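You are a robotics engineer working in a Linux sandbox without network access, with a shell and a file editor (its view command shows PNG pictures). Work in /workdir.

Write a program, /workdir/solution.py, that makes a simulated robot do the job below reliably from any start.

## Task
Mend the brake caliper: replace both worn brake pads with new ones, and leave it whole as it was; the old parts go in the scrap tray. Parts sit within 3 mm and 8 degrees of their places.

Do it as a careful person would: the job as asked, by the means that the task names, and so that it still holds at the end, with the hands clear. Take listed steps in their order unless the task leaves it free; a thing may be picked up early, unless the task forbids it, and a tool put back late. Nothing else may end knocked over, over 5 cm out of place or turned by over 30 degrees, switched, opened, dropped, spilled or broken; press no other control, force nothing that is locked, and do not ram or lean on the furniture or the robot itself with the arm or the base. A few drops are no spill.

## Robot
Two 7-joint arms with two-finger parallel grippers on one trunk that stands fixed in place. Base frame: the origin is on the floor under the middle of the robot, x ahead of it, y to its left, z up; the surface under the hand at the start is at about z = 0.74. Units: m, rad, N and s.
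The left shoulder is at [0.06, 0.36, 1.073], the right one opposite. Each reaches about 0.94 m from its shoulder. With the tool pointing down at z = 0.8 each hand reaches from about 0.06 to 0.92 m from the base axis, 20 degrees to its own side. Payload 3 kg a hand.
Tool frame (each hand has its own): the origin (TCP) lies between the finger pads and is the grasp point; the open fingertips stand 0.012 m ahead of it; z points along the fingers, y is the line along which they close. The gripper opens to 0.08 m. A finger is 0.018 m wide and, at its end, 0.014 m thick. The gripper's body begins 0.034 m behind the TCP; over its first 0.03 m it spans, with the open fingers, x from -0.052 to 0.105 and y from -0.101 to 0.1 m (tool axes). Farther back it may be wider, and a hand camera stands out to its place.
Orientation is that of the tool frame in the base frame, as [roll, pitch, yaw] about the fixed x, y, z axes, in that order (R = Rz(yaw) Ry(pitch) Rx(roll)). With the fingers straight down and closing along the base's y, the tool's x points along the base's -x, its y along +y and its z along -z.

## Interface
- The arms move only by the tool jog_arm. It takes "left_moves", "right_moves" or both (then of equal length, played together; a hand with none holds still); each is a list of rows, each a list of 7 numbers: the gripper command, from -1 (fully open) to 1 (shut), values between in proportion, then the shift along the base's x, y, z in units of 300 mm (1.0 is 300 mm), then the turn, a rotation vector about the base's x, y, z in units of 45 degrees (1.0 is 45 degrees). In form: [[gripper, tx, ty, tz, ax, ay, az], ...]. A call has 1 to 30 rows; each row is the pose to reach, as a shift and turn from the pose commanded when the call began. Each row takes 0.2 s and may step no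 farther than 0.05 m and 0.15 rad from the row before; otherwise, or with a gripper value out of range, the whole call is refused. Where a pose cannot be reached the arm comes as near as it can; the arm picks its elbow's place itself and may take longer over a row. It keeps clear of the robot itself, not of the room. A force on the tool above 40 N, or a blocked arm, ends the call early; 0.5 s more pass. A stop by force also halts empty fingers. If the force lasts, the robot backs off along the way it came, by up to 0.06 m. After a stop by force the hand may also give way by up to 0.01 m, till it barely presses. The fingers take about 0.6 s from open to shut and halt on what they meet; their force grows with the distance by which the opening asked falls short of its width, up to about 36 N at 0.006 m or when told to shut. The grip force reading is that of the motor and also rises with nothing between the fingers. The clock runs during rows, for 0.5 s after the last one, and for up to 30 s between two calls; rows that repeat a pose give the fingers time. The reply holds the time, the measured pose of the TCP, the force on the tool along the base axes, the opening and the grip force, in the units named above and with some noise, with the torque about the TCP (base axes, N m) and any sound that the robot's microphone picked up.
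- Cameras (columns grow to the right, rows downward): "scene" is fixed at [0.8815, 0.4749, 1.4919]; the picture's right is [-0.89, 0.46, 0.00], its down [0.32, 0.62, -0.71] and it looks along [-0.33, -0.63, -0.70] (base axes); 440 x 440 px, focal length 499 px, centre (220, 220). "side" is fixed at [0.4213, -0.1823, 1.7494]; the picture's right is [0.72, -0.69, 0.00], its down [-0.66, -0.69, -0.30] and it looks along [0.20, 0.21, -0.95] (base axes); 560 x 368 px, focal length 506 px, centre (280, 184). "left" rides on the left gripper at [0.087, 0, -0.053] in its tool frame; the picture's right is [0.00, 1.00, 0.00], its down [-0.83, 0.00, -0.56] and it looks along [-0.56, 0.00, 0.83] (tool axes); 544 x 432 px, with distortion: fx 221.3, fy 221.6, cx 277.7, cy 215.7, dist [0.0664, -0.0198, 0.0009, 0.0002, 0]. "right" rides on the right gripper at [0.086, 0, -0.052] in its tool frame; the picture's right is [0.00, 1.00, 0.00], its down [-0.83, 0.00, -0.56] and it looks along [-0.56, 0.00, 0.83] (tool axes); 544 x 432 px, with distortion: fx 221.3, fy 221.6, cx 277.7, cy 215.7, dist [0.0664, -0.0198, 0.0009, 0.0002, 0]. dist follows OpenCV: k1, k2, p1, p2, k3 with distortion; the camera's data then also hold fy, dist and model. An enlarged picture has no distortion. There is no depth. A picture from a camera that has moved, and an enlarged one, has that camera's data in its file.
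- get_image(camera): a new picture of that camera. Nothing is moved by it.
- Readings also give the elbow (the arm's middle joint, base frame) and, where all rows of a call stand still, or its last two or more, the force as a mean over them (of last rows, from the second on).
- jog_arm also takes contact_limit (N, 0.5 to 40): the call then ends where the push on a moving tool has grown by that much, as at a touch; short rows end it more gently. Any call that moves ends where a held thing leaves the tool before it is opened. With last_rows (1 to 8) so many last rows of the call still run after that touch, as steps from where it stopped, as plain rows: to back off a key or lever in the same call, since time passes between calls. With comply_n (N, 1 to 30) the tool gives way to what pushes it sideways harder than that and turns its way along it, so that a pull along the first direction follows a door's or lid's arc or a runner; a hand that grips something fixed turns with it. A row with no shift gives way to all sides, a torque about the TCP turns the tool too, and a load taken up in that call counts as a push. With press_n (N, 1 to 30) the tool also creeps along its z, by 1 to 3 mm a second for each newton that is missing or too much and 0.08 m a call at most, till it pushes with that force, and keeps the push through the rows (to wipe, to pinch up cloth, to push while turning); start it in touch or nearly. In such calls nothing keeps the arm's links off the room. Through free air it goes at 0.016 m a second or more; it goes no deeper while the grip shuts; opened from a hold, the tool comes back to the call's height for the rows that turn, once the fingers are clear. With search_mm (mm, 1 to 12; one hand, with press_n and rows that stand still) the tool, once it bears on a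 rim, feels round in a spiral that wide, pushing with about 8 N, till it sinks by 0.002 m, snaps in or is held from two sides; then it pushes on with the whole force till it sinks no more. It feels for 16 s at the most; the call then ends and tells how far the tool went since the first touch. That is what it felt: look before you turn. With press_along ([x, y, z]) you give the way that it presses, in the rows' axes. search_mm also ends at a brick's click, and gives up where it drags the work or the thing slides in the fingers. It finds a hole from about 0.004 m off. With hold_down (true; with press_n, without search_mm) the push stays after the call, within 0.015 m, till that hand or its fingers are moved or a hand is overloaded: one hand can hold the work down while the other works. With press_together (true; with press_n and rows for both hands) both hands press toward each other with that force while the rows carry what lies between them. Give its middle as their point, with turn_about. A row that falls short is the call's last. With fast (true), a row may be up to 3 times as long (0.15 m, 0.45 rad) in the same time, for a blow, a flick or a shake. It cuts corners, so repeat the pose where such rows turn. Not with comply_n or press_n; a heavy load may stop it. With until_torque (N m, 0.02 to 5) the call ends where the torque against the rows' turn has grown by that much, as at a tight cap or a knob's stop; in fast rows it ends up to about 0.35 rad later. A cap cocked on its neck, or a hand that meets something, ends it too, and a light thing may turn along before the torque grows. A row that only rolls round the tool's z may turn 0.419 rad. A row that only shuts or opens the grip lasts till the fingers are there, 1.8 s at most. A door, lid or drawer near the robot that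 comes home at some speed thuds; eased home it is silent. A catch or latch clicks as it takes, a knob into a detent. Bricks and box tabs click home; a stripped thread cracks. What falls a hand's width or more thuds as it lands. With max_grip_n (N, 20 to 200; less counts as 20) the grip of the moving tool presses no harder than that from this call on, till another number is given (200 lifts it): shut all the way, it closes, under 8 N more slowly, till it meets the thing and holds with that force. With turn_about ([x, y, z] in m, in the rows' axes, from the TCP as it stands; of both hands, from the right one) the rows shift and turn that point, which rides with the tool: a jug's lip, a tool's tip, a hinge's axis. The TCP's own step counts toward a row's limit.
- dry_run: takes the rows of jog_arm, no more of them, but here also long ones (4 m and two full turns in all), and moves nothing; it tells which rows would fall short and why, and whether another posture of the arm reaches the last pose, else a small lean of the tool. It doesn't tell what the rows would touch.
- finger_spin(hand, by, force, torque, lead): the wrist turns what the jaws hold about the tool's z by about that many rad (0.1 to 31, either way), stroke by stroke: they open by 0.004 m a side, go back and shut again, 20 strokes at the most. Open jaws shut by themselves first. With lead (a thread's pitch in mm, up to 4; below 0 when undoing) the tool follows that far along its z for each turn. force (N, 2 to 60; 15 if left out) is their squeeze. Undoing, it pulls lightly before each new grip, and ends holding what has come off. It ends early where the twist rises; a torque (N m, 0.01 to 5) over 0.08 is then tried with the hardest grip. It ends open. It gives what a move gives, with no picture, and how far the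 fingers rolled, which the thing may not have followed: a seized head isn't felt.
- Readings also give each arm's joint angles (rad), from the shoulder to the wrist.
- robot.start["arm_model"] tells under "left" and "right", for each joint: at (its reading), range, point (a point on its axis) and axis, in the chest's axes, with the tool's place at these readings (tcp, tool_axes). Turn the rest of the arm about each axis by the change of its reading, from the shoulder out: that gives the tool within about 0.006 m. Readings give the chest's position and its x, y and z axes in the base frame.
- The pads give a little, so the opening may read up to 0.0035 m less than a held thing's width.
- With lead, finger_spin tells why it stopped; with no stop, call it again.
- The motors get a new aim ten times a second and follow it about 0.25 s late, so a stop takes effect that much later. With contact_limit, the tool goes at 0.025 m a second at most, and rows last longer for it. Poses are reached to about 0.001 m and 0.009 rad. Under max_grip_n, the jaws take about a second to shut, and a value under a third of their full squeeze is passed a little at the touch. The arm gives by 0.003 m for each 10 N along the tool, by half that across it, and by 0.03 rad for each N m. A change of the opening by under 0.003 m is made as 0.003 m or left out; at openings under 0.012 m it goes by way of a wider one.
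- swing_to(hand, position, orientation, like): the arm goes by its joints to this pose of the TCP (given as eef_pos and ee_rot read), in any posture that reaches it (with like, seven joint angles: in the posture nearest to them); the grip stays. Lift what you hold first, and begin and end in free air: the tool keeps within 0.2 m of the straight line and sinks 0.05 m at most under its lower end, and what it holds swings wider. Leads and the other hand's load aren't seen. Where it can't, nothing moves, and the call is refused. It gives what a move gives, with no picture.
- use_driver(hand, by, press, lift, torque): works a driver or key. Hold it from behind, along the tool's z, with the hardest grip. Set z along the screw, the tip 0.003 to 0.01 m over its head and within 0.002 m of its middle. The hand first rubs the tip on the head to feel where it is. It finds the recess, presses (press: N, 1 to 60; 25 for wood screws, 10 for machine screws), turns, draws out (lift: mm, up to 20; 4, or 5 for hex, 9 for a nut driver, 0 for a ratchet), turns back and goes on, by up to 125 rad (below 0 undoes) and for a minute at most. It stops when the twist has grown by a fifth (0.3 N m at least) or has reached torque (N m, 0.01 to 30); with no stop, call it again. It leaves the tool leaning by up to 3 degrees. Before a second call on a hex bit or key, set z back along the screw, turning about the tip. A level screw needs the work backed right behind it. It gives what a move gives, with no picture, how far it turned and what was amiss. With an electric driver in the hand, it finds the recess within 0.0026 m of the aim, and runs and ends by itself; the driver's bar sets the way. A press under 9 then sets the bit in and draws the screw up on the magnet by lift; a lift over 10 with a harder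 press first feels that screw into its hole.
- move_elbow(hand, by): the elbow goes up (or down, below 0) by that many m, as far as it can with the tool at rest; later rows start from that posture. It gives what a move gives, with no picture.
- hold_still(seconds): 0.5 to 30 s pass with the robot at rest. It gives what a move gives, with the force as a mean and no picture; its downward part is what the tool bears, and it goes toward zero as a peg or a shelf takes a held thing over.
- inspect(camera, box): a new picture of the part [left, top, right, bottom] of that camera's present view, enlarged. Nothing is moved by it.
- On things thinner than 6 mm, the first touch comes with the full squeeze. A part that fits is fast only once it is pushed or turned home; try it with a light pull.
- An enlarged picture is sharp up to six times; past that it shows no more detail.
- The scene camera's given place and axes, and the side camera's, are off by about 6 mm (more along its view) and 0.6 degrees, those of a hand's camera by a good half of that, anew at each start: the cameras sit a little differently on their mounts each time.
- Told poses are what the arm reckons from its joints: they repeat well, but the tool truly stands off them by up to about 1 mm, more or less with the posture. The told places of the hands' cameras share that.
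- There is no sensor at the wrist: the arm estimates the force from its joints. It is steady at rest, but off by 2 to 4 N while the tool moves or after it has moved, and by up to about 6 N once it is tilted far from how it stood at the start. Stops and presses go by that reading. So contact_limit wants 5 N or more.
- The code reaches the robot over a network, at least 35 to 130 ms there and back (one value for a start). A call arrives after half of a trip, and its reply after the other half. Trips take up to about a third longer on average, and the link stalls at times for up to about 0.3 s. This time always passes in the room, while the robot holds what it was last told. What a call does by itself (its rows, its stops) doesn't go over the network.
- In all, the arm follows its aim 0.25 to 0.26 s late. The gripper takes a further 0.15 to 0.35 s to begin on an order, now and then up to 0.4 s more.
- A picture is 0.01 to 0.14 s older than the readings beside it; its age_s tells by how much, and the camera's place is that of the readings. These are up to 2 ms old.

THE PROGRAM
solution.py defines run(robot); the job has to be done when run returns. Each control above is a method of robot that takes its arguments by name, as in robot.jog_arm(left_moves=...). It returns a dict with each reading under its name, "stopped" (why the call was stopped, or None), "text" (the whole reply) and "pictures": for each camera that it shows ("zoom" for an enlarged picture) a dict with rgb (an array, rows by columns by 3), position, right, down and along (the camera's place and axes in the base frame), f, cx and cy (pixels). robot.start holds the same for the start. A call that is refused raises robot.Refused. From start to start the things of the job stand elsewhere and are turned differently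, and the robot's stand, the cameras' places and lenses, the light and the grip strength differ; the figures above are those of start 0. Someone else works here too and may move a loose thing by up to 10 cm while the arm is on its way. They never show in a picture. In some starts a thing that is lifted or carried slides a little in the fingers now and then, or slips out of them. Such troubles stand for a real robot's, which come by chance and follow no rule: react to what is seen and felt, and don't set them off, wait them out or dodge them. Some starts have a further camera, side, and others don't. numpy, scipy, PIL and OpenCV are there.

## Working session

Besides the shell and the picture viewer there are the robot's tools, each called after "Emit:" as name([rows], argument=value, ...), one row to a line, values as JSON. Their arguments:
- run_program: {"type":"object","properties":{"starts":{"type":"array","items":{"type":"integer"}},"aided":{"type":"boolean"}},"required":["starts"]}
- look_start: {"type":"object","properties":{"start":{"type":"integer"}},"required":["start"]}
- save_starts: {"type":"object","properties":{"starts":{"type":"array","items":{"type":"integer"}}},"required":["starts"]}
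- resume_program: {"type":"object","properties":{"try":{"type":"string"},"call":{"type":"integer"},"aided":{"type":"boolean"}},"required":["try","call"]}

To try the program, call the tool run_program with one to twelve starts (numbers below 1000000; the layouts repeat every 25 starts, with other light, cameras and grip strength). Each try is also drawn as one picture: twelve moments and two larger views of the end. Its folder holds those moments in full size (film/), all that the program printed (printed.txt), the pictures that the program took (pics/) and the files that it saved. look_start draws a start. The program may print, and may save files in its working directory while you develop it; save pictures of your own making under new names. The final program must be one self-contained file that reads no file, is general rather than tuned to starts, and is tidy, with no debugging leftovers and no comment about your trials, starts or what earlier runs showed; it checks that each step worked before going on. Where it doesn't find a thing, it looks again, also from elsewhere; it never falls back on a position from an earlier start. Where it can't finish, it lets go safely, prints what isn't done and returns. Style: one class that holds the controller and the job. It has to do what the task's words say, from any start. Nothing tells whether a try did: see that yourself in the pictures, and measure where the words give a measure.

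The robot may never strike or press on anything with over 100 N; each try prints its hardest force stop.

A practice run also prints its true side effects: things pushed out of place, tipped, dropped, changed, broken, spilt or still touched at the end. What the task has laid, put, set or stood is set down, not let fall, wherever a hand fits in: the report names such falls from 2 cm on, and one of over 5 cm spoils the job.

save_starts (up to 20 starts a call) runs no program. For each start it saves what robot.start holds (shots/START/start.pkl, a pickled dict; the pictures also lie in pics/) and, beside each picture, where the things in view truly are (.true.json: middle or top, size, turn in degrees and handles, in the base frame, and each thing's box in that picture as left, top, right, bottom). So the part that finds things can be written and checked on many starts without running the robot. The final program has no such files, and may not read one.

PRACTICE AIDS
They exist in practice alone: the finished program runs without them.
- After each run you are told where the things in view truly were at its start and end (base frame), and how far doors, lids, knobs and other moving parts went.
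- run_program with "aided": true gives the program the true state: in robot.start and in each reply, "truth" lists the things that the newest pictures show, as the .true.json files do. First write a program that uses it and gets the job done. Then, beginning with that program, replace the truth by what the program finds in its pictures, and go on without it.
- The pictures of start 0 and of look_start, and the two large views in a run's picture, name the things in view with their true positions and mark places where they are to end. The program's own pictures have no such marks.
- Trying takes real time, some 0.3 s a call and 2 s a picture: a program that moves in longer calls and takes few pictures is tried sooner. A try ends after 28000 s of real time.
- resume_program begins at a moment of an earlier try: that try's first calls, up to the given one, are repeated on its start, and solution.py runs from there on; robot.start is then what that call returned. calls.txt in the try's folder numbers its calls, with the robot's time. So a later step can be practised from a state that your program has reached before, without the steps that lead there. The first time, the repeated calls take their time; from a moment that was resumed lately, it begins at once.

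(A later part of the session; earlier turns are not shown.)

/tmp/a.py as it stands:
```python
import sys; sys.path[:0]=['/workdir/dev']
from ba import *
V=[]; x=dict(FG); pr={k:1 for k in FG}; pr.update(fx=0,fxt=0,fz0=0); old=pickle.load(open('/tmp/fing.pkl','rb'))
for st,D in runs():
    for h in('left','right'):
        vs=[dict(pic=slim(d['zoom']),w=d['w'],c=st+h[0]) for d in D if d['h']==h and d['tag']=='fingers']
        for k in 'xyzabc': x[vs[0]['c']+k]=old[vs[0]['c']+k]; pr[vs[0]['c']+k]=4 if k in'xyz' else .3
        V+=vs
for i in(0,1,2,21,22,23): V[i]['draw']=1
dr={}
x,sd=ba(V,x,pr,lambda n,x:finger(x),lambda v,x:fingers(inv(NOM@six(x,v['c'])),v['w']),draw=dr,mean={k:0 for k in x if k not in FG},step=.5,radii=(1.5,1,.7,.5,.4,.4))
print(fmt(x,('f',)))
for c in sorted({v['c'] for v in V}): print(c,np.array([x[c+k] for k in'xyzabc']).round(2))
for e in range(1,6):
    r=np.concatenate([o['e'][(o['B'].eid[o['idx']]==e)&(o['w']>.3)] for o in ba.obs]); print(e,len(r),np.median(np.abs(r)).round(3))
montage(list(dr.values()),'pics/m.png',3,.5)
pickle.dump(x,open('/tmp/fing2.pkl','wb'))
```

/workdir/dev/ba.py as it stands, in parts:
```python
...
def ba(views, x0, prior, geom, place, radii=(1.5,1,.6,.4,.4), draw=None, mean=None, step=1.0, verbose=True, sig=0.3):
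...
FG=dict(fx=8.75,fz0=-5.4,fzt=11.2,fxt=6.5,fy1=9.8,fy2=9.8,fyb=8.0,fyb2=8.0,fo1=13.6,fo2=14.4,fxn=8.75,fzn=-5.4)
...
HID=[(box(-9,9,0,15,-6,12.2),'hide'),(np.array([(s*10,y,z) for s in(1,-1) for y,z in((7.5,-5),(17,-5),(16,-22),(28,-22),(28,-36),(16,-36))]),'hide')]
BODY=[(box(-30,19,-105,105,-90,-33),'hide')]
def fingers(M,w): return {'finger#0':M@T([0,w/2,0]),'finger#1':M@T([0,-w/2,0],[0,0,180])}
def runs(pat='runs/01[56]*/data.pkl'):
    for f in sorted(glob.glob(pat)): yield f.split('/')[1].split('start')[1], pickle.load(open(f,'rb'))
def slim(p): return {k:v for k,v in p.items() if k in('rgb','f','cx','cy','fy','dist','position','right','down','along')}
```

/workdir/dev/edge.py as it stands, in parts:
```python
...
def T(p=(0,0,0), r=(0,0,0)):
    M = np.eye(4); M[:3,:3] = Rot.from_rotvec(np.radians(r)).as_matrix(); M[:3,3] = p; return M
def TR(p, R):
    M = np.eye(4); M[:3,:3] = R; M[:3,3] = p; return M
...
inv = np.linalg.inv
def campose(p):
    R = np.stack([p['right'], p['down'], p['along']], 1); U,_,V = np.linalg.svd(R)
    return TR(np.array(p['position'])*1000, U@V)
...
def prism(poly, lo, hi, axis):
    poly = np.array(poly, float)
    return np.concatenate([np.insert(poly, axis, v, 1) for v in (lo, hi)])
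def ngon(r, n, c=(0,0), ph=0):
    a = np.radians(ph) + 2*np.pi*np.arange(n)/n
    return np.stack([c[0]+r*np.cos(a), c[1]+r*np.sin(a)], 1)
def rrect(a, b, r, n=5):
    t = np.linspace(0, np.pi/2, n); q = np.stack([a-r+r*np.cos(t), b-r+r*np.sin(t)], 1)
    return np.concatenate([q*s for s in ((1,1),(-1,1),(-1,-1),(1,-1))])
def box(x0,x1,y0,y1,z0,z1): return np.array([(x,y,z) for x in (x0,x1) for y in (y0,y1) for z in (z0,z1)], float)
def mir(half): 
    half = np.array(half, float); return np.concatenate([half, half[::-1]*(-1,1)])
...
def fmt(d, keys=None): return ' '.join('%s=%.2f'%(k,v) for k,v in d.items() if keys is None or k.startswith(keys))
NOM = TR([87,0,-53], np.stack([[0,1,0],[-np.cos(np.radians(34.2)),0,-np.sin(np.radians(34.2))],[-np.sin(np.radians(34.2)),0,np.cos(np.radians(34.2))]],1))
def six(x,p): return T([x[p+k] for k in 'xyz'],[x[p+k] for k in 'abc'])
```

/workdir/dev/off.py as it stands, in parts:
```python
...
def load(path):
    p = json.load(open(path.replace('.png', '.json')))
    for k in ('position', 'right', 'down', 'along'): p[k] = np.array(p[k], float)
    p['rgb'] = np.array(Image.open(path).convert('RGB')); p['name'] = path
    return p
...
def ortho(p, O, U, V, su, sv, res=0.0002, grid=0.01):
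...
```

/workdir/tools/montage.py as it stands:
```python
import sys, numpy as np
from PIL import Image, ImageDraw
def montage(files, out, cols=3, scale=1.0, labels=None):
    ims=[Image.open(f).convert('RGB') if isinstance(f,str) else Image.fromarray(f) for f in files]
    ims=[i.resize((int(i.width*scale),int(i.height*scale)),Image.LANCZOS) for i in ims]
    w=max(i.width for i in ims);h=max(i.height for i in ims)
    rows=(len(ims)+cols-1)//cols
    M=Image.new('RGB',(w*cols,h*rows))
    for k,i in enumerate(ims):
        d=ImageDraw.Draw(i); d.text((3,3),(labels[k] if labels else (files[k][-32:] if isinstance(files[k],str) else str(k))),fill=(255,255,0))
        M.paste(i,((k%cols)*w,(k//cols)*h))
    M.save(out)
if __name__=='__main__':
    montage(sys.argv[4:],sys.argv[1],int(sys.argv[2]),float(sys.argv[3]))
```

View /workdir/pics/m.png

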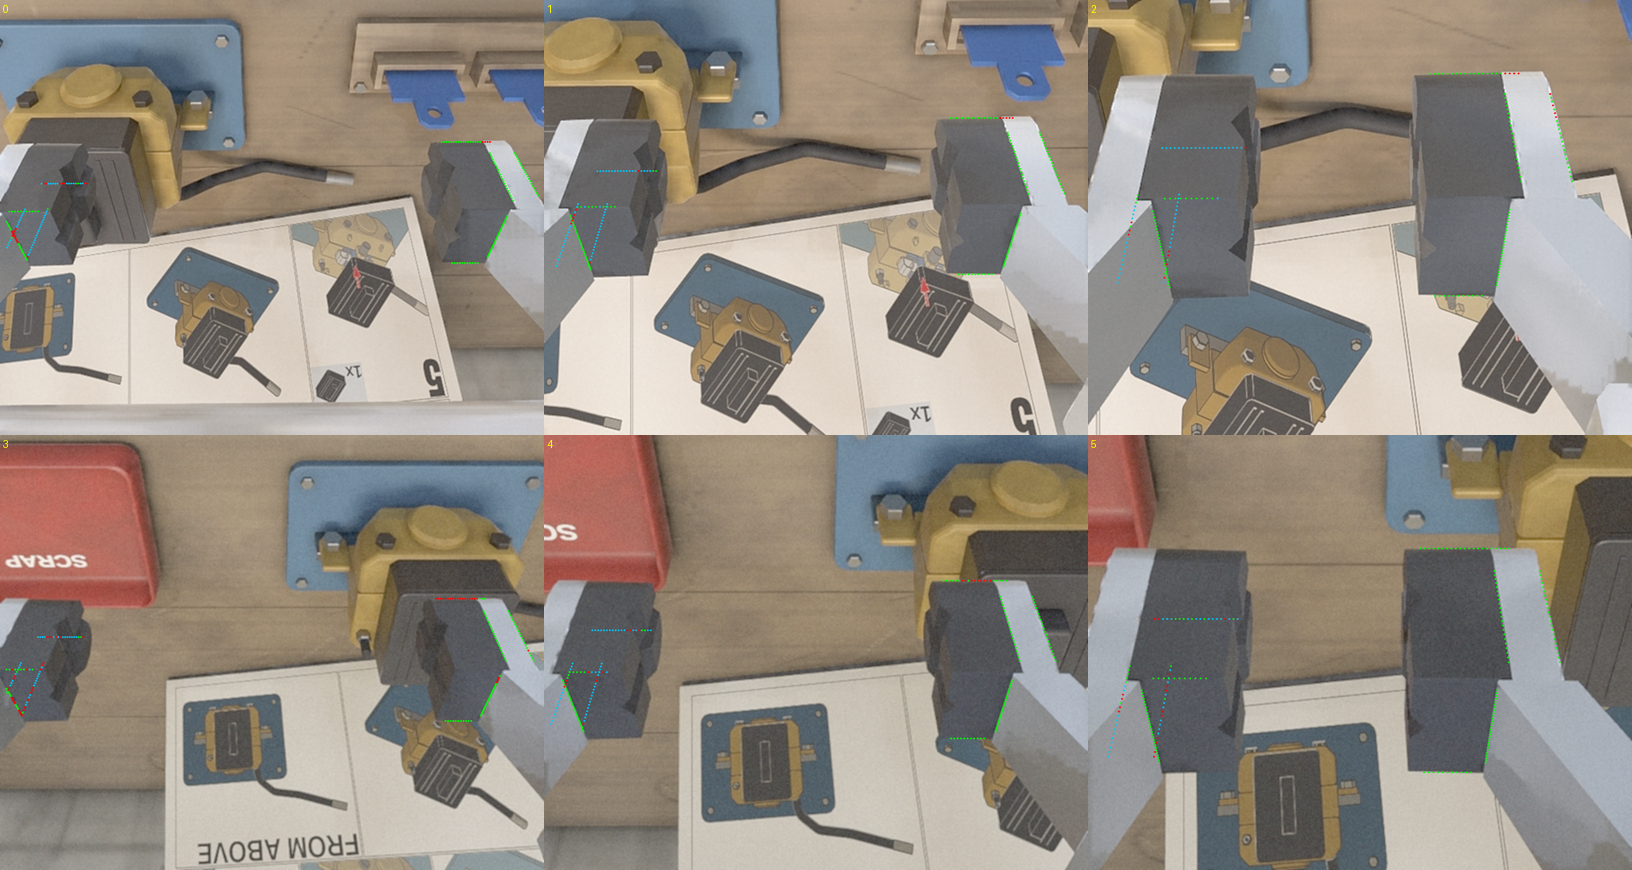

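```bash
cd /workdir; sed -i "s/M@T(\[0,-w\/2,0\],\[0,0,180\])/M@T([0,-w\/2,0])@np.diag([1.,-1,1,1])/" dev/ba.py
sed -i "s/for i in(0,1,2,21,22,23): V\[i\]\['draw'\]=1/for i in(0,): V[i]['draw']=1/" /tmp/a.py; python3 /tmp/a.py | (head -8; tail -5)
cat > dev/geo.py <<'E'
from ba import *
def slab(a,b,r,z0,z1,e,n=5):
    """rounded rectangle with its top edge rounded by e"""
    return np.concatenate([prism(rrect(a,b,r,n),z0,z1-e,2)]+[np.insert(rrect(a-e*(1-np.cos(t)),b-e*(1-np.cos(t)),r-e*(1-np.cos(t)),n),2,z1-e+e*np.sin(t),1) for t in np.radians([30,60,90])])
GE=dict(br=4.3,bx=45,by=70,bz=-61,pz=-64,px=55,py=80,pr=8,pe=1.0,vx=42,vy=31,vr=4,vz=28,ve=1.5,rx=20,ry=5,rz=36,bph=30)
def base(x):
    S=[(prism(ngon(x['br'],6,(sx*x['bx'],sy*x['by']),x['bph']),x['pz']+.05,x['bz'],2),50) for sx in(-1,1) for sy in (-1,1)]
    S+=[(slab(x['px'],x['py'],x['pr'],-70,x['pz'],x['pe']),None)]
    return S
def closed(x):
    return base(x)+[(box(-50,50,-45,45,-58,1),'hide'),(box(-12,12,-66,66,-64,-22),'hide'),(box(24,38,-45,-32,0,18),'hide')]
def cover(x):
    return [(slab(x['vx'],x['vy'],x['vr'],1.5,x['vz'],x['ve']),None)]
def gripper(M,w): return {'hid#0':M@T([0,w/2,0]),'hid#1':M@T([0,-w/2,0])@np.diag([1.,-1,1,1]),'body':M}
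def geom(n,x):
    if n=='hid': return HID
    if n=='body': return BODY
    return globals()[n](x)
def cam_of(v,x,hyp):
    return (campose(v['pic']) if hyp=='cam' else v['tool']@NOM)@six(x,v['c'])
E
cat > /tmp/b.py <<'E'
import sys; sys.path[:0]=['/workdir/dev']
from geo import *
old=pickle.load(open('/tmp/fing2.pkl','rb'))
V=[]; x=dict(old,**GE); pr={k:1 for k in list(FG)+list(GE)}; pr.update(fx=0,fxt=0,fz0=0,fxn=0,fzn=0,bph=10,pe=.3,ve=.3,rx=0,ry=0,rz=0); mean={}
for st,D in runs():
    t=[t for t in D[0]['truth'] if t['name']=='dust cover'][0]; C=np.array(t['centre'][:2]+[.81])*1000
    for h in('left','right'):
        c=st+h[0]
        V+=[dict(pic=slim(d['zoom']),w=d['w'],c=c,tool=d['tool'],C=C,tag=d['tag']) for d in D if d['h']==h and d['tag'] in('fingers','caliper')]
        for k in 'xyzabc': pr[c+k]=4 if k in'xyz' else .35; mean[c+k]=0
        for k in 'xyzc': pr['K'+c+k]=2 if k in'xyz' else .3; x['K'+c+k]=0
for i in(3,4,5,21,22,23): V[i]['draw']=1
for hyp in ('cam','tool'):
    def place(v,x):
        tool=inv(NOM@six(x,v['c']))
        if v['tag']=='fingers': return fingers(tool,v['w'])
        k='K'+v['c']; M=inv(cam_of(v,x,hyp))@T(v['C']+[x[k+'x'],x[k+'y'],x[k+'z']],[0,0,x[k+'c']])
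        return dict(gripper(tool,v['w']),closed=M,cover=M)
    dr={}
    x1,sd=ba(V,x,pr,geom,place,draw=dr,mean=mean,step=1.5,radii=(3,2.5,2,1.5,1,.7,.5,.5))
    print(fmt(x1,tuple(FG)+tuple(GE)))
    cs=sorted({v['c'] for v in V})
    E=np.array([[x1[c+k] for k in'xyzabc']+[x1['K'+c+k] for k in'xyzc'] for c in cs]); print(E[:6].round(2)); print(E.mean(0).round(2),E.std(0).round(2))
    pickle.dump(x1,open(f'/tmp/x_{hyp}.pkl','wb'))
montage(list(dr.values()),'pics/m.png',3,.5)
E
time python3 /tmp/b.py
```

```text
n 14099 med 0.046 in.15 0.92
fx=8.75 fz0=-5.40 fzt=11.57 fxt=6.50 fy1=9.33 fy2=9.33 fyb=8.18 fyb2=8.18 fo1=14.18 fo2=14.28 fxn=8.75 fzn=-5.40
10l [-0.87 -0.57 -2.64 -0.1   0.08  0.05]
10r [-0.71  0.37 -3.63 -0.04 -0.07  0.07]
11l [ 0.41  3.87  2.34 -0.06  0.1  -0.18]
11r [ 3.62 -0.01  0.55 -0.05 -0.03  0.12]
1l [ 1.72  4.44  0.81 -0.05  0.25  0.15]
1r [-0.08 -0.4  -0.43 -0.03 -0.08  0.2 ]
n 31235 med 0.073 in.15 0.67
fx=8.75 fz0=-5.40 fzt=11.53 fxt=6.50 fy1=9.34 fy2=9.33 fyb=8.16 fyb2=8.17 fo1=14.17 fo2=14.27 fxn=8.75 fzn=-5.40 br=4.30 bx=47.14 by=73.38 bz=-58.89 pz=-59.21 px=58.52 py=76.20 pr=3.67 pe=0.33 vx=41.70 vy=30.93 vr=5.26 vz=26.18 ve=2.04 rx=20.00 ry=5.00 rz=36.00 bph=29.69
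[[-0.67 -0.8  -2.53 -0.24 -0.05  0.03 -0.36 -0.12 -0.69 -0.02]
 [-0.99  0.08 -3.49 -0.21  0.02 -0.09 -1.19  0.55 -0.48  0.06]
 [ 0.38  3.39  2.56 -0.34  0.16 -0.08  1.26  0.61 -0.35  0.03]
 [ 3.67 -0.04  0.58 -0.07 -0.06  0.13  1.1  -0.   -0.39 -0.03]
 [ 1.58  4.34  0.88 -0.11  0.33  0.15  0.23 -0.62 -0.17 -0.07]
 [-0.11 -0.2  -0.51  0.1  -0.11  0.09 -1.49  0.57  0.18  0.09]]
[ 0.07  1.07 -0.83 -0.13  0.06  0.02  0.14  0.02 -0.41 -0.01] [1.86 1.93 2.89 0.21 0.19 0.18 0.89 0.68 0.31 0.08]
n 27872 med 0.079 in.15 0.68
fx=8.75 fz0=-5.40 fzt=11.56 fxt=6.50 fy1=9.36 fy2=9.35 fyb=8.17 fyb2=8.18 fo1=14.21 fo2=14.30 fxn=8.75 fzn=-5.40 br=4.23 bx=45.48 by=71.35 bz=-61.00 pz=-57.59 px=56.76 py=76.64 pr=1.85 pe=0.44 vx=42.02 vy=30.99 vr=5.40 vz=25.72 ve=1.16 rx=20.00 ry=5.00 rz=36.00 bph=30.31
[[-1.34 -0.74 -2.6  -0.19  0.32 -0.01  0.6   0.83 -2.25  0.21]
 [-0.64  0.36 -3.71 -0.03 -0.19 -0.12  0.01  0.13 -1.7   0.17]
 [ 0.44  3.36  2.51 -0.32  0.17  0.01  0.35  0.48 -1.92 -0.02]
 [ 3.6  -0.16  0.55 -0.13  0.05  0.28  0.22  0.63 -1.84 -0.09]
 [ 1.37  4.64  0.71  0.09  0.38 -0.05  0.68  0.31 -2.03  0.54]
 [ 0.42 -0.09 -0.61  0.17 -0.26  0.44 -0.1   1.   -1.26 -0.1 ]]
[ 0.16  0.98 -0.86 -0.17  0.01  0.03  0.42  0.19 -1.83  0.05] [1.84 1.96 2.88 0.23 0.21 0.19 0.33 0.35 0.32 0.2 ]
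real	0m12.516s
user	0m12.669s
sys	0m0.272s
```

View /workdir/pics/m.png

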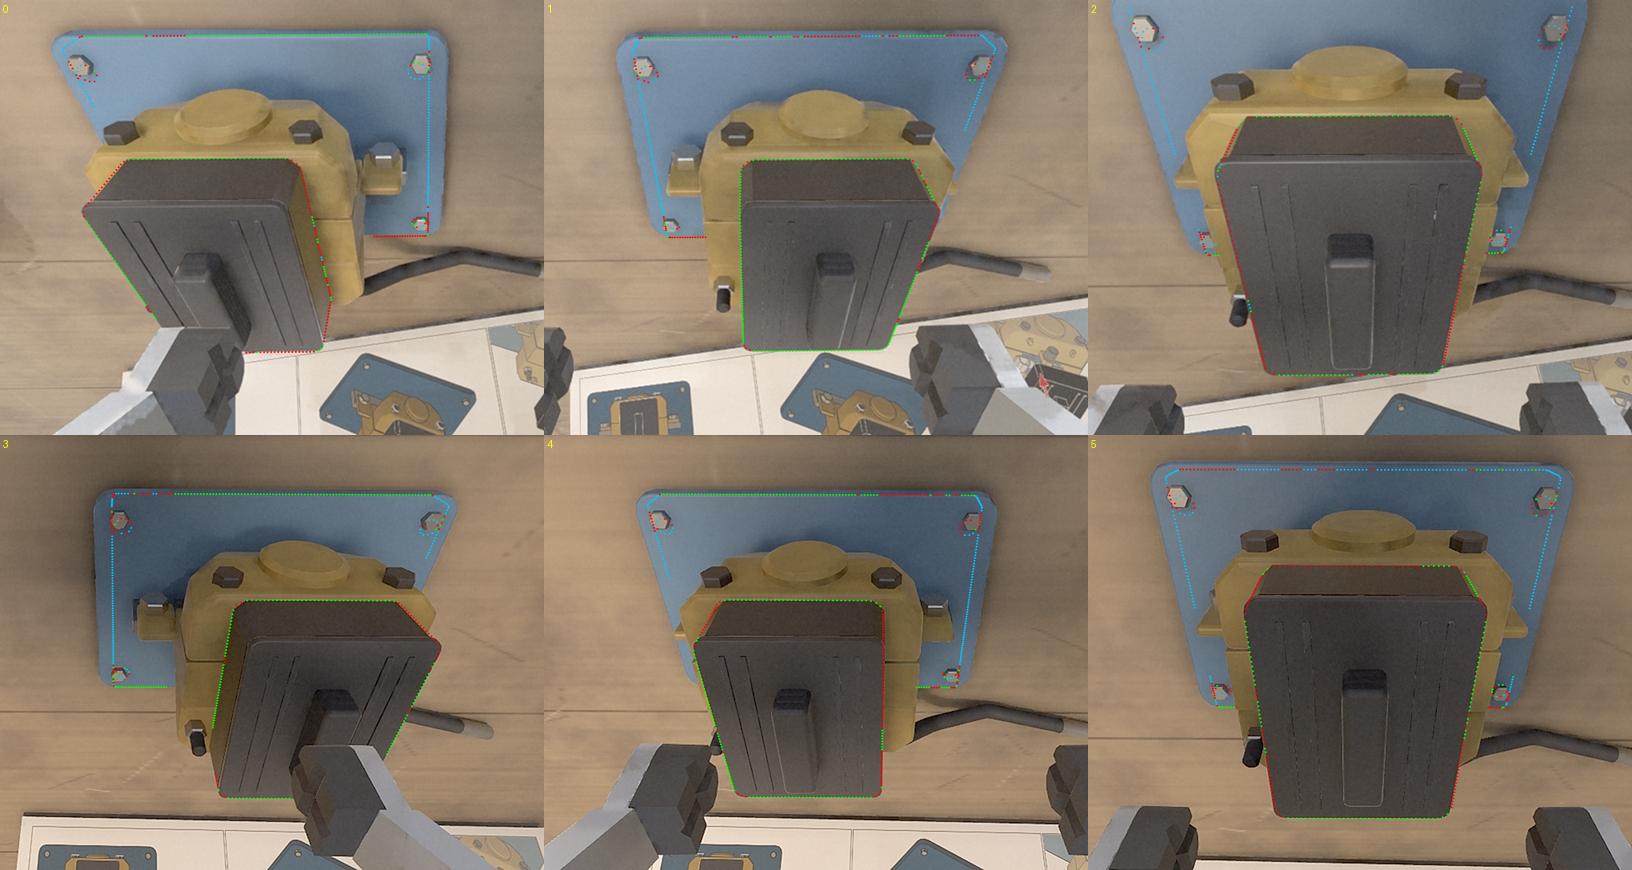

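```bash
cd /workdir; cat > /tmp/c.py <<'E'
import sys; sys.path[:0]=['/workdir/dev']
from geo import *
x=pickle.load(open('/tmp/fing2.pkl','rb'))
D=pickle.load(open('runs/016_start5/data.pkl','rb'))
for d in D[7:32]:
    M=inv(NOM)@inv(d['tool'])@campose(d['full']); print(d['h'],d['tag'].ljust(16),(inv(d['tool'])@campose(d['full']))[:3,3].round(2),np.degrees(Rot.from_matrix(M[:3,:3]).as_rotvec()).round(2), d['full'].get('age_s'))
def orth(p,cam,O,U,Vv,su,sv,res=.25,g=10):
    q=dict(p); q['position']=cam[:3,3]/1000; q['right'],q['down'],q['along']=cam[:3,:3].T; q['cx']-=.5; q['cy']-=.5
    q['rgb']=((p['rgb']/255.)**.6*255).astype(np.uint8)
    return ortho(q,np.array(O)/1000,U,Vv,su/1000,sv/1000,res/1000,g/1000)
C=np.array([705,-10,810.])
ims=[orth(D[i]['zoom'],D[i]['tool']@NOM@six(x,'5'+D[i]['h'][0]),C+[0,0,-64],[0,1,0],[1,0,0],100,70) for i in (4,5,11,12)]
montage(ims,'pics/m.png',2,1)
E
python3 /tmp/c.py
```

```text
right high             [ 87.11  -1.14 -53.52] [-0.02 -0.    0.01] 0.094
right fingers          [ 87.11  -1.14 -53.92] [-0.04  0.02  0.04] 0.081
right fingers          [ 87.11  -1.24 -53.62] [-0.03  0.03  0.02] 0.091
right fingers          [ 87.11  -1.24 -53.62] [-0.03  0.03  0.02] 0.079
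right caliper          [ 86.96  -0.95 -53.74] [-0.09 -0.01  0.09] 0.108
right caliper          [ 86.51  -1.14 -53.63] [-0.03  0.04  0.04] 0.091
right caliper          [ 86.96  -1.04 -53.74] [-0.03  0.02  0.02] 0.1
right cover seated     [ 86.61  -1.04 -53.83] [-0.05  0.03  0.04] 0.078
right cover gripped    [ 86.8   -0.92 -53.7 ] [-0.04 -0.07  0.03] 0.077
right cover lifted     [ 87.    -0.82 -53.6 ] [-0.04 -0.06  0.06] 0.099
right cover carried    [ 86.99  -1.02 -53.27] [ 0.05 -0.04  0.05] 0.094
right cover parked     [ 86.69  -1.02 -53.77] [ 0.02 -0.09  0.06] 0.081
right pin seated       [ 86.36  -1.33 -53.64] [ 0.04 -0.02  0.12] 0.08
right pin gripped      [ 86.6   -0.76 -53.71] [-0.05 -0.09  0.06] 0.088
right pin out          [ 86.6   -0.95 -53.6 ] [-0.05 -0.03  0.09] 0.102
right pin lifted       [ 86.7   -0.84 -54.  ] [-0.02 -0.04  0.11] 0.09
right pin carried      [ 86.8   -1.35 -53.37] [-0.01 -0.01  0.03] 0.108
right pin parked       [ 86.9   -1.01 -54.07] [0.01 0.   0.13] 0.087
right spring seated    [ 86.69  -0.93 -53.57] [-0.03 -0.08  0.06] 0.103
right spring gripped   [ 86.56  -1.21 -53.54] [-0.03  0.01  0.12] 0.103
right spring lifted    [ 86.86  -1.21 -53.44] [-0.01 -0.01  0.11] 0.081
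right spring carried   [ 86.8   -1.11 -53.63] [ 0.  -0.   0.1] 0.077
right spring parked    [ 86.8   -1.01 -53.83] [0.   0.02 0.13] 0.087
right old seated       [ 86.64  -1.1  -53.64] [-0.03  0.04  0.07] 0.104
right old lifted       [ 86.6   -0.98 -53.8 ] [-0.07  0.03  0.01] 0.093
```

View /workdir/pics/m.png

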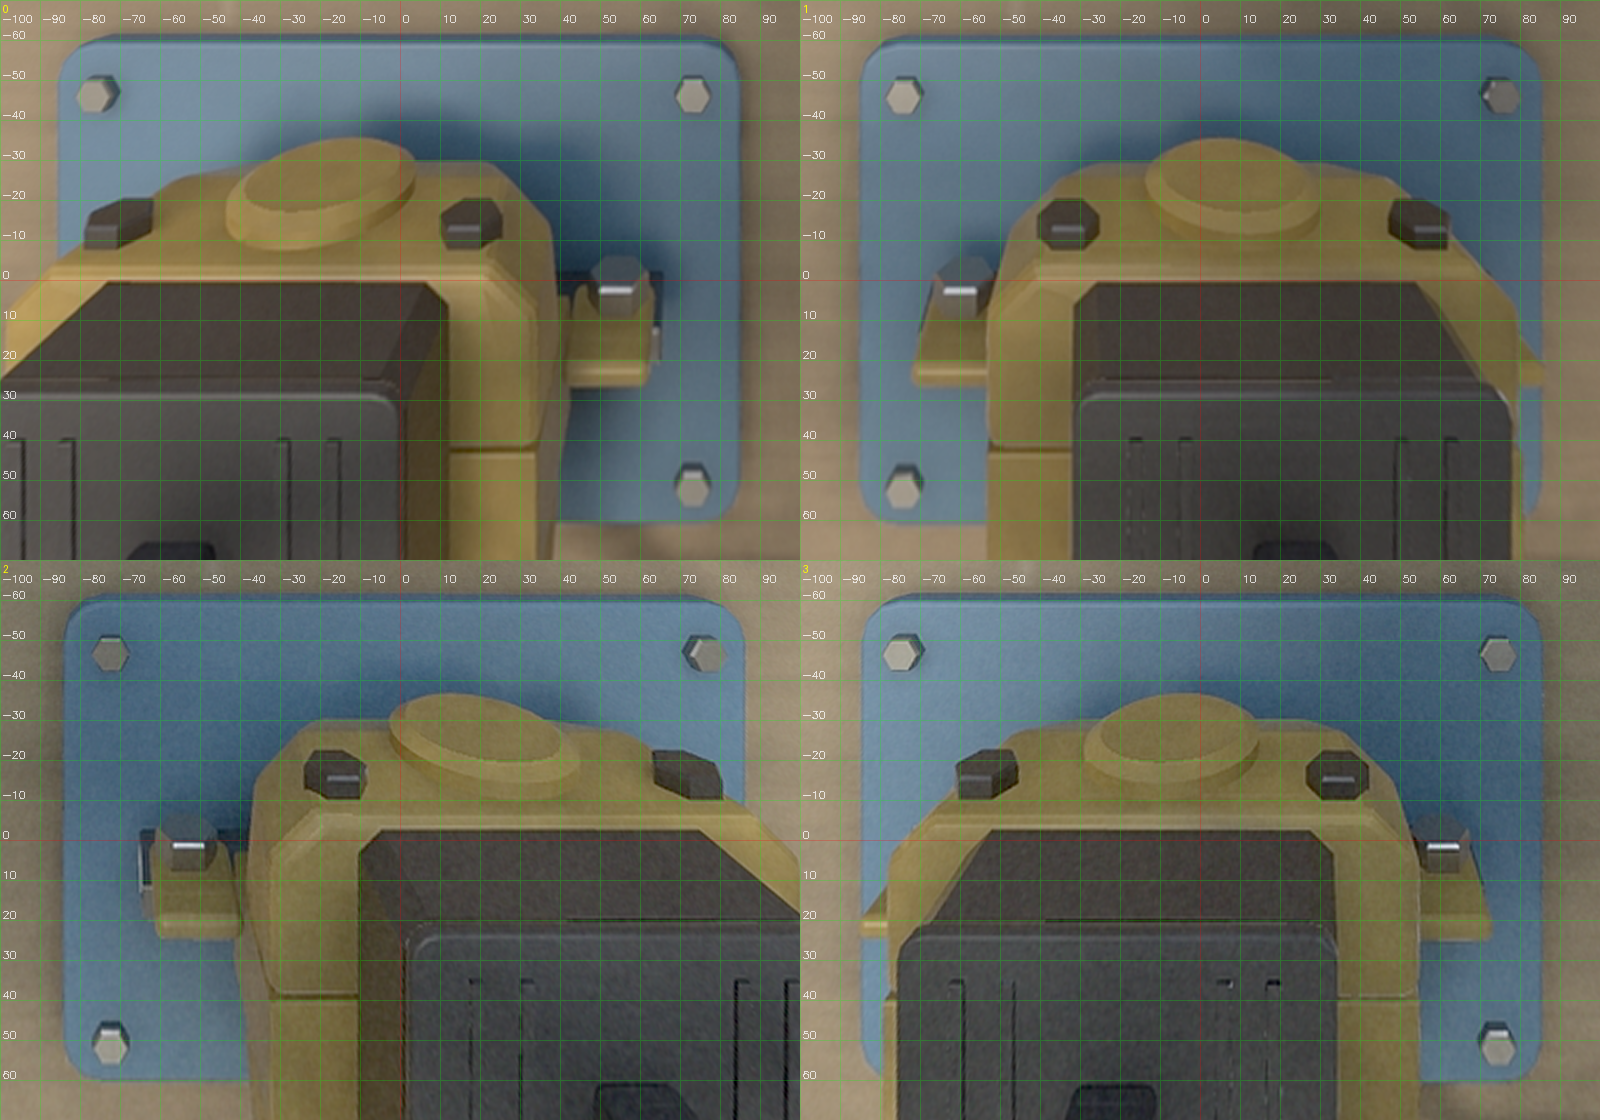

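```bash
cd /workdir; cat > tools/show.py <<'E'
import sys; sys.path[:0]=['/workdir/dev','/workdir/tools']
import pickle, glob, numpy as np
from montage import montage
out,cols,scale=sys.argv[1],int(sys.argv[2]),float(sys.argv[3]); ims=[]; lab=[]
for a in sys.argv[4:]:
    r,ids=a.split(':'); D=pickle.load(open(glob.glob(f'/workdir/runs/{r}/data.pkl')[0],'rb'))
    for i in ids.split(','):
        d=D[int(i.rstrip('f'))]; p=d['full'] if i.endswith('f') or d['zoom'] is None else d['zoom']
        ims.append(((p['rgb']/255.)**.75*255).astype(np.uint8)); lab.append(f"{r} {i} {d['tag']}")
montage(ims,out,cols,scale,lab)
E
python3 tools/show.py pics/m.png 3 1.0 016_start5:45,51,55,59,63,62,58,54,44
```

```text
(no output)
```

View /workdir/pics/m.png

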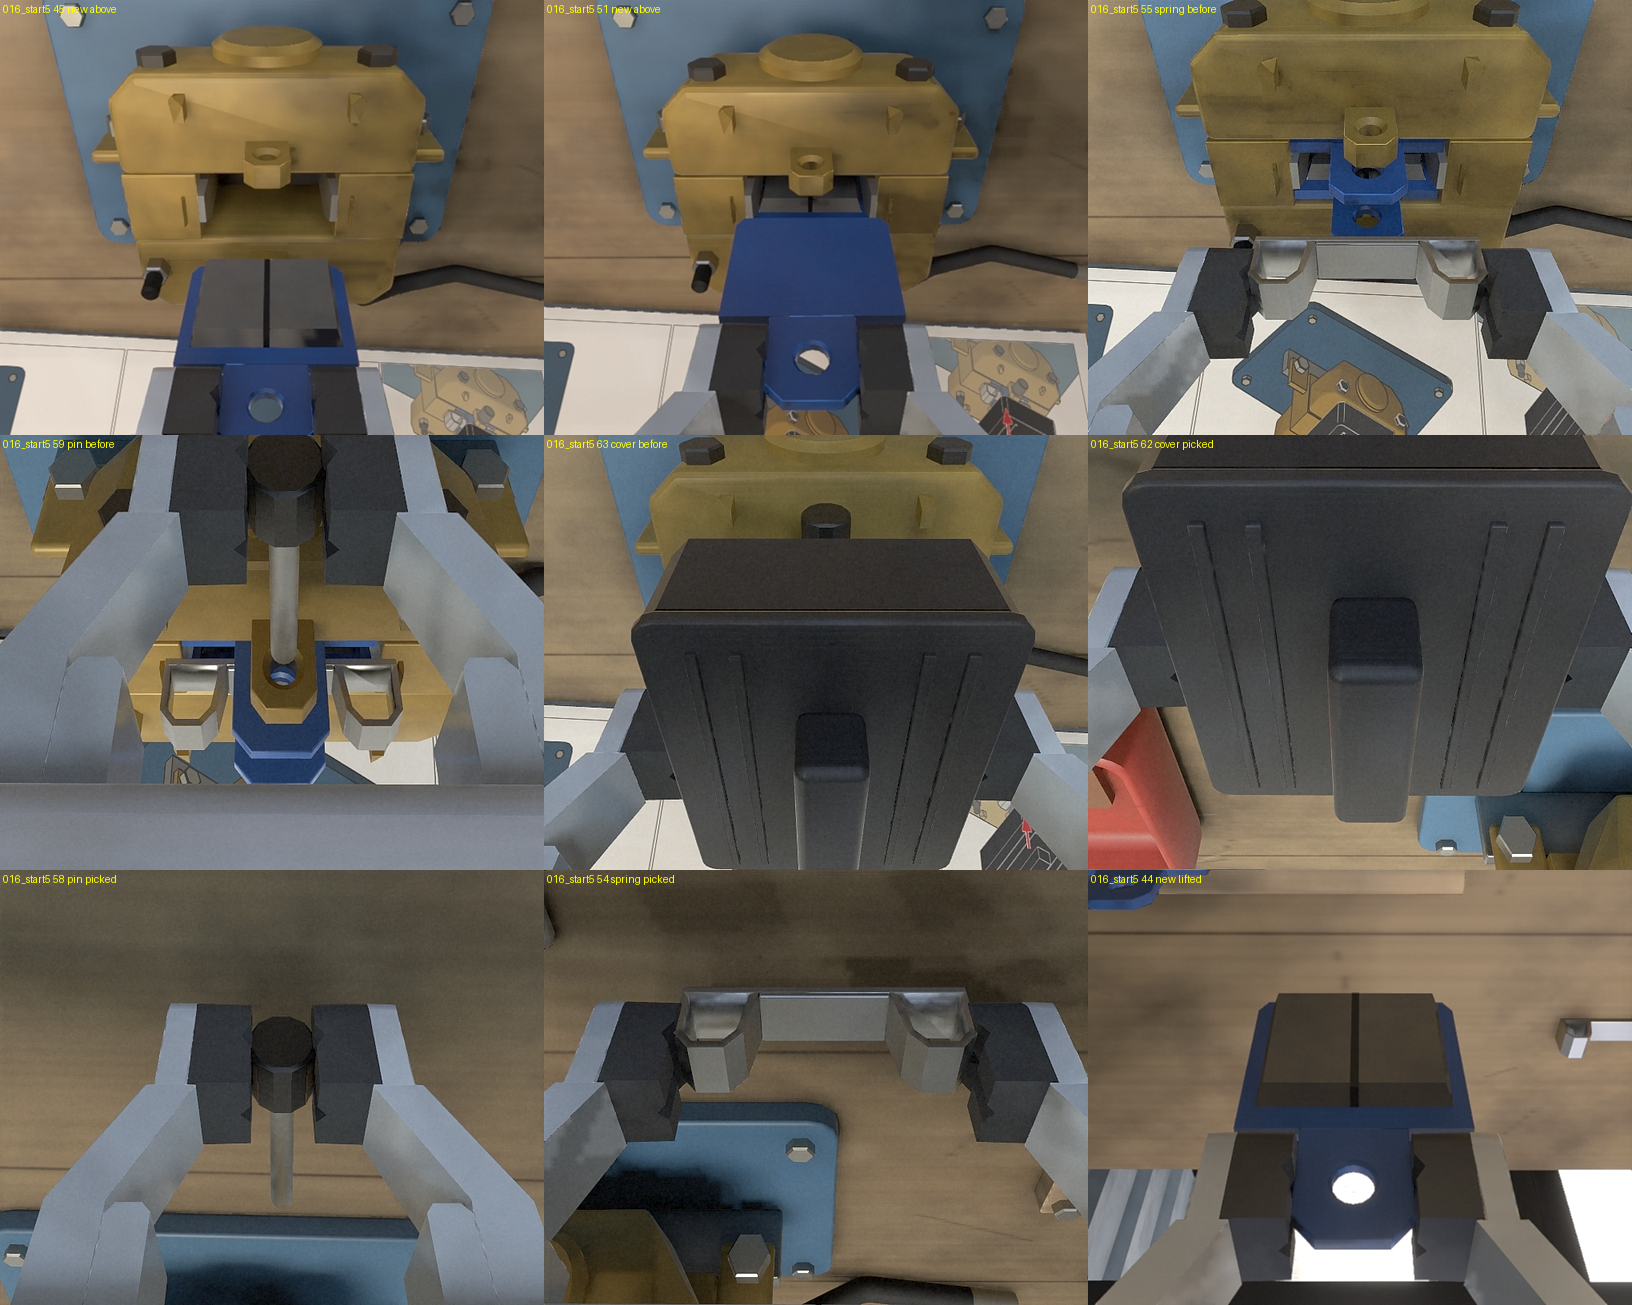

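```bash
cd /workdir; cat > dev/geo.py <<'E'
from ba import *
def slab(poly,z0,z1,e):
    poly=np.array(poly,float); n=len(poly); 
    d=np.roll(poly,-1,0)-poly; nr=np.stack([d[:,1],-d[:,0]],1)/np.linalg.norm(d,axis=1)[:,None]
    if ((poly-poly.mean(0))*nr).sum()<0: nr=-nr
    b=nr+np.roll(nr,1,0); b/=(b*nr).sum(1)[:,None]
    return np.concatenate([prism(poly,z0,z1-e,2)]+[np.insert(poly-b*e*(1-np.cos(t)),2,z1-e+e*np.sin(t),1) for t in np.radians([45,90])])
def rr(a,b,r,n=4):
    t=np.linspace(0,np.pi/2,n); q=np.stack([a-r+r*np.cos(t),b-r+r*np.sin(t)],1)
    return np.concatenate([q,q[::-1]*(-1,1),q*(-1,-1),q[::-1]*(1,-1)])
def octa(a,b,c): return rr(a,b,c,2)
GE=dict(br=4.5,bx=48,by=73,bz=-61,pz=-64,px=59,py=84,pr=9,pe=1.0,
 vx=42,vy=31,vc=3.5,vz0=0.3,vz1=21,lx=42,ly=31,lr=4.5,vz=24.5,ve=1.2,rx=20,ry=5,rz=36,
 sx0=44,sx1=48,sy=27.5,sz=-12,sr=5.5,
 hx=44,hy=42,hc=9,he=1.5,hxi=12,my=42,myi=22.8,mz=0,gy=20.3,gx=6,gz=-1,gxb=7.5,gzb=-5,
 ux0=17.5,ux1=24.5,uy=6.5,uz=15.5,uc=3,ur=3.5,uh=9)
def base(x):
    S=[(prism(ngon(x['br'],6,(sx*x['bx'],sy*x['by']),30),x['pz']+.05,x['bz'],2),50) for sx in(-1,1) for sy in (-1,1)]
    S+=[(slab(rr(x['px'],x['py'],x['pr']),-70,x['pz'],x['pe']),None)]
    S+=[(prism(ngon(x['sr'],6,(sy*x['sy'],x['sz']),0),-x['sx1'],-x['sx0'],0),50) for sy in (-1,1)]
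    S+=[(box(-8,14,-64,64,-64,-20),'hide'),(box(24,38,-45,-32,-1,18),'hide'),(box(-47,47,-17,17,-42,-8),'hide'),(box(-43,43,-37,37,-54,-14),'hide'),(box(-36,36,-42,42,-48,-14),'hide'),(box(25,60,35,150,-70,-10),'hide')]
    return S
def halves(x):
    a,b,c,i=x['hx'],x['hy'],x['hc'],x['hxi']
    return [(slab([(s*i,-b),(s*(a-c),-b),(s*a,c-b),(s*a,b-c),(s*(a-c),b),(s*i,b)],-16,0,x['he']),None) for s in(-1,1)]
def closed(x):
    return base(x)+[(box(-36,36,-42,42,-16,0),'hide'),(box(-43,43,-34,34,-16,0),'hide')]
def opened(x):
    S=base(x)+halves(x)
    S+=[(box(-x['hxi']+.1,x['hxi']-.1,s*x['myi'],s*x['my'],-16,x['mz']),None) for s in(-1,1)]
    S+=[(prism(mir([(x['gx'],x['gz']),(x['gxb'],x['gzb']),(x['gxb'],-13)]),s*x['gy'],s*(x['myi']-.05),1),50) for s in(-1,1)]
    S+=[(prism(mir([(x['uy']-x['uc'],x['uz']),(x['uy'],x['uz']-x['uc']),(x['uy'],0.05)]),s*x['ux0'],s*x['ux1'],0),30) for s in(-1,1)]
    S+=[(prism(ngon(x['ur'],12,(0,x['uh'])),-x['ux1']-.1,-x['ux1']-.05,0),50)]
    return S
def cover(x):
    return [(prism(octa(x['vx'],x['vy'],x['vc']),x['vz0'],x['vz1'],2),None),(slab(rr(x['lx'],x['ly'],x['lr']),x['vz1']+.05,x['vz'],x['ve']),None),(slab(rr(x['rx'],x['ry'],1.5,2),x['vz'],x['rz'],.7),None)]
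GE.update(at=1.75,ay=22,az=-38,ac=2,ty=10,tz=19,tc=4,hr=4.5,hz=9,nx=7.25,ny=18,nz0=-37.5,nz1=-5,nc=4,nxc=5.5,ox=3.25,
  kr=6,kl=13,jr=2.5,jl=50,jt=2,jtr=1.5,
  wx=6.5,wy=26,wt=1.2,wi=11.5,wz=13,wz2=9,wo=25.5,wt0=15,wt1=22,wi2=12)
def plate(x):
    t=x['at']
    return [(prism(mir([(x['ay'],0),(x['ay'],x['az']+x['ac']),(x['ay']-x['ac'],x['az'])]),-t,t,0),50),
            (prism(mir([(x['ty']-x['tc'],x['tz']),(x['ty'],x['tz']-x['tc']),(x['ty'],-.2)]),-t,t,0),50),
            (prism(ngon(x['hr'],12,(0,x['hz'])),-t-.06,t+.06,0),50)]
def new(x): return plate(x)+[(prism([(x['at']+.03,x['nz0']),(x['nx'],x['nz0']),(x['nx'],x['nz1']-x['nc']),(x['nxc'],x['nz1']),(x['at']+.03,x['nz1'])],-x['ny'],x['ny'],1),50)]
def worn(x): return plate(x)+[(box(x['at']+.03,x['ox'],-x['ny'],x['ny'],x['nz0'],x['nz1']),50)]
def pin(x):
    return [(prism(ngon(x['kr'],12),-x['kl'],0,0),50),(np.concatenate([prism(ngon(x['jr'],12),-.1,x['jl']-x['jt'],0),np.insert(ngon(x['jtr'],12),0,x['jl'],1)]),None)]
def spring(x):
    a=x['wx']
    return [(box(-a,a,-x['wy'],x['wy'],0,x['wt']),None)]+[(prism([(s*x['wi'],x['wt']-.1),(s*x['wi2'],x['wz2']),(s*x['wt0'],x['wz']),(s*x['wt1'],x['wz']),(s*x['wo'],x['wz2']),(s*x['wo'],x['wt']-.1)],-a,a,0),30) for s in(-1,1)]
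def gripper(M,w): return {'hid#0':M@T([0,w/2,0]),'hid#1':M@T([0,-w/2,0])@np.diag([1.,-1,1,1]),'body':M}
def geom(n,x):
    if n=='hid': return HID
    if n=='body': return BODY
    return globals()[n](x)
def mean_pose(Ms):
    return TR(np.mean([M[:3,3] for M in Ms],0),Rot.from_matrix([M[:3,:3] for M in Ms]).mean().as_matrix())
def dataset(keep,pat='runs/01[56]*/data.pkl'):
    V=[]
    for st,D in runs(pat):
        t=[t for t in D[0]['truth'] if t['name']=='dust cover'][0]; C=np.array(t['centre'][:2]+[.81])*1000
        for h in('left','right'):
            Mt=mean_pose([inv(d['tool'])@campose(d['full']) for d in D if d['h']==h])
            V+=[dict(pic=slim(d['zoom']),w=d['w'],c=st+h[0],Mt=Mt,C=C,tag=d['tag'],truth=d['truth'],i=i,st=st) for i,d in enumerate(D) if d['h']==h and d['zoom'] is not None and keep(st,i,d)]
    return V
E
cat > /tmp/b.py <<'E'
import sys; sys.path[:0]=['/workdir/dev']
from geo import *
old=pickle.load(open('/tmp/fing2.pkl','rb'))
V=dataset(lambda st,i,d:d['tag'] in('fingers','caliper'))
x=dict(old,**GE); x.update(fdx=0,fdz=0); pr={k:1 for k in list(FG)+list(GE)+['fdx','fdz']}; pr.update(fx=0,fxt=0,fz0=0,fxn=0,fzn=0,pe=.3,ve=.3); mean={}
for c,Mt in {v['c']:v['Mt'] for v in V}.items():
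    E=inv(Mt)@NOM@six(old,c)
    for k,val in zip('xyzabc',[*E[:3,3],*np.degrees(Rot.from_matrix(E[:3,:3]).as_rotvec())]): x[c+k]=val; pr[c+k]=4 if k in'xyz' else .35; mean[c+k]=0
    for k in 'xyzc': pr['K'+c+k]=.5 if k in'xyz' else .1; x['K'+c+k]=0
for i in(3,4,5,21,22,23): V[i]['draw']=1
def place(v,x):
    tool=inv(v['Mt']@six(x,v['c']))
    if v['tag']=='fingers': return fingers(tool@T([x['fdx'],0,x['fdz']]),v['w'])
    k='K'+v['c']; M=inv(campose(v['pic'])@six(x,v['c']))@T(v['C']+[x[k+'x'],x[k+'y'],x[k+'z']],[0,0,x[k+'c']])
    return dict(gripper(tool,v['w']),closed=M,cover=M)
dr={}
x1,sd=ba(V,x,pr,geom,place,draw=dr,mean=mean,step=1.5,radii=(2.5,2,1.5,1,1,.7,.5,.5))
print(fmt(x1,tuple(FG)+tuple(k for k in GE if x1[k]!=GE[k])+('fd',)))
cs=sorted({v['c'] for v in V})
E=np.array([[x1[c+k] for k in'xyzabc']+[x1['K'+c+k] for k in'xyzc'] for c in cs]); print(E.round(2)); print(E.mean(0).round(2),E.std(0).round(2))
pickle.dump(x1,open('/tmp/x1.pkl','wb'))
montage(list(dr.values()),'pics/m.png',3,.5)
E
time python3 /tmp/b.py
```

```text
n 45004 med 0.061 in.15 0.77
fx=8.75 fz0=-5.40 fzt=11.52 fxt=6.50 fy1=9.32 fy2=9.33 fyb=8.17 fyb2=8.16 fo1=14.17 fo2=14.26 fxn=8.75 fzn=-5.40 br=4.29 bx=48.07 by=72.83 bz=-60.32 pz=-63.98 px=59.90 py=84.79 pr=10.21 pe=0.83 vx=40.86 vy=30.87 vc=2.82 vz0=0.30 vz1=19.28 lx=41.57 ly=30.77 lr=3.63 vz=22.21 ve=0.35 rx=21.34 ry=6.21 rz=33.50 sx0=44.02 sx1=47.64 sy=28.27 sz=-15.47 sr=3.93 fdx=0.10 fdz=1.65
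[[-0.36 -2.   -0.5  -0.11  0.02  0.05 -0.22  0.36 -0.3  -0.02]
 [-1.11 -0.24 -1.15 -0.09 -0.08 -0.03 -0.03  0.18  0.11  0.04]
 [ 0.24  1.33  4.02 -0.18  0.13 -0.1   0.26  0.39 -0.02  0.05]
 [ 4.36 -2.44  1.78  0.05 -0.12  0.12 -0.21  0.5   0.07 -0.02]
 [ 2.18  2.62  2.78 -0.01  0.33  0.11  0.19 -0.    0.19 -0.04]
 [ 0.59 -0.74  1.98  0.17 -0.21  0.07 -0.4   1.06  0.7   0.09]
 [ 1.86 -3.77  0.53  0.2  -0.04  0.08 -0.55 -0.44 -0.08 -0.15]
 [-1.91  4.22 -0.48 -0.01  0.18  0.34 -0.33  0.26 -0.09  0.  ]
 [-2.57  2.71  8.78 -0.24  0.1   0.41  0.06 -0.01  0.48  0.01]
 [ 2.92  0.42  4.06  0.11  0.54 -0.31  0.96 -0.17 -0.03 -0.1 ]
 [-2.24 -3.04 -3.13  0.21 -0.08 -0.01  0.32  0.37 -0.38  0.01]
 [-1.   -1.75 -0.11 -0.03  0.18 -0.19 -0.08  0.25 -0.24  0.05]
 [ 0.53 -1.25 -2.18 -0.41  0.04  0.1   0.07  0.16  0.02 -0.02]
 [ 1.71 -0.95 -1.66  0.16 -0.13 -0.08  0.38 -0.02 -0.14  0.01]
 [ 1.25 -3.81 -2.99 -0.15  0.1  -0.2   0.12  0.07  0.31  0.08]
 [-1.43  0.6   1.1  -0.24 -0.22 -0.04  0.05  0.53  0.09 -0.07]
 [ 2.59 -0.86 -3.74  0.27  0.03 -0.07 -0.55 -0.05 -0.05  0.13]
 [ 0.49  0.25  5.61 -0.24  0.42  0.01 -0.7   0.31 -0.74  0.07]
 [ 1.57 -2.04  2.77  0.29 -0.18 -0.01  0.06 -0.34  0.26 -0.05]
 [ 1.17  2.47  0.97  0.02 -0.05 -0.23 -0.05 -0.19 -0.2   0.01]
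 [-1.07 -1.76 -1.05 -0.14  0.1   0.   -0.11 -0.13  0.17 -0.13]
 [ 0.74  1.44  2.37 -0.03 -0.1   0.2   0.39  0.03  0.4   0.03]
 [ 0.69  0.18  0.6   0.41 -0.1   0.18  0.25  0.26  0.37  0.01]
 [-4.62 -0.86  3.2  -0.37 -0.09 -0.25 -0.11  0.39  0.1   0.09]]
[ 0.27 -0.39  0.98 -0.02  0.03  0.01 -0.01  0.16  0.04  0.  ] [1.97 2.06 2.9  0.21 0.19 0.17 0.35 0.32 0.3  0.07]
real	0m8.875s
user	0m8.913s
sys	0m0.264s
```

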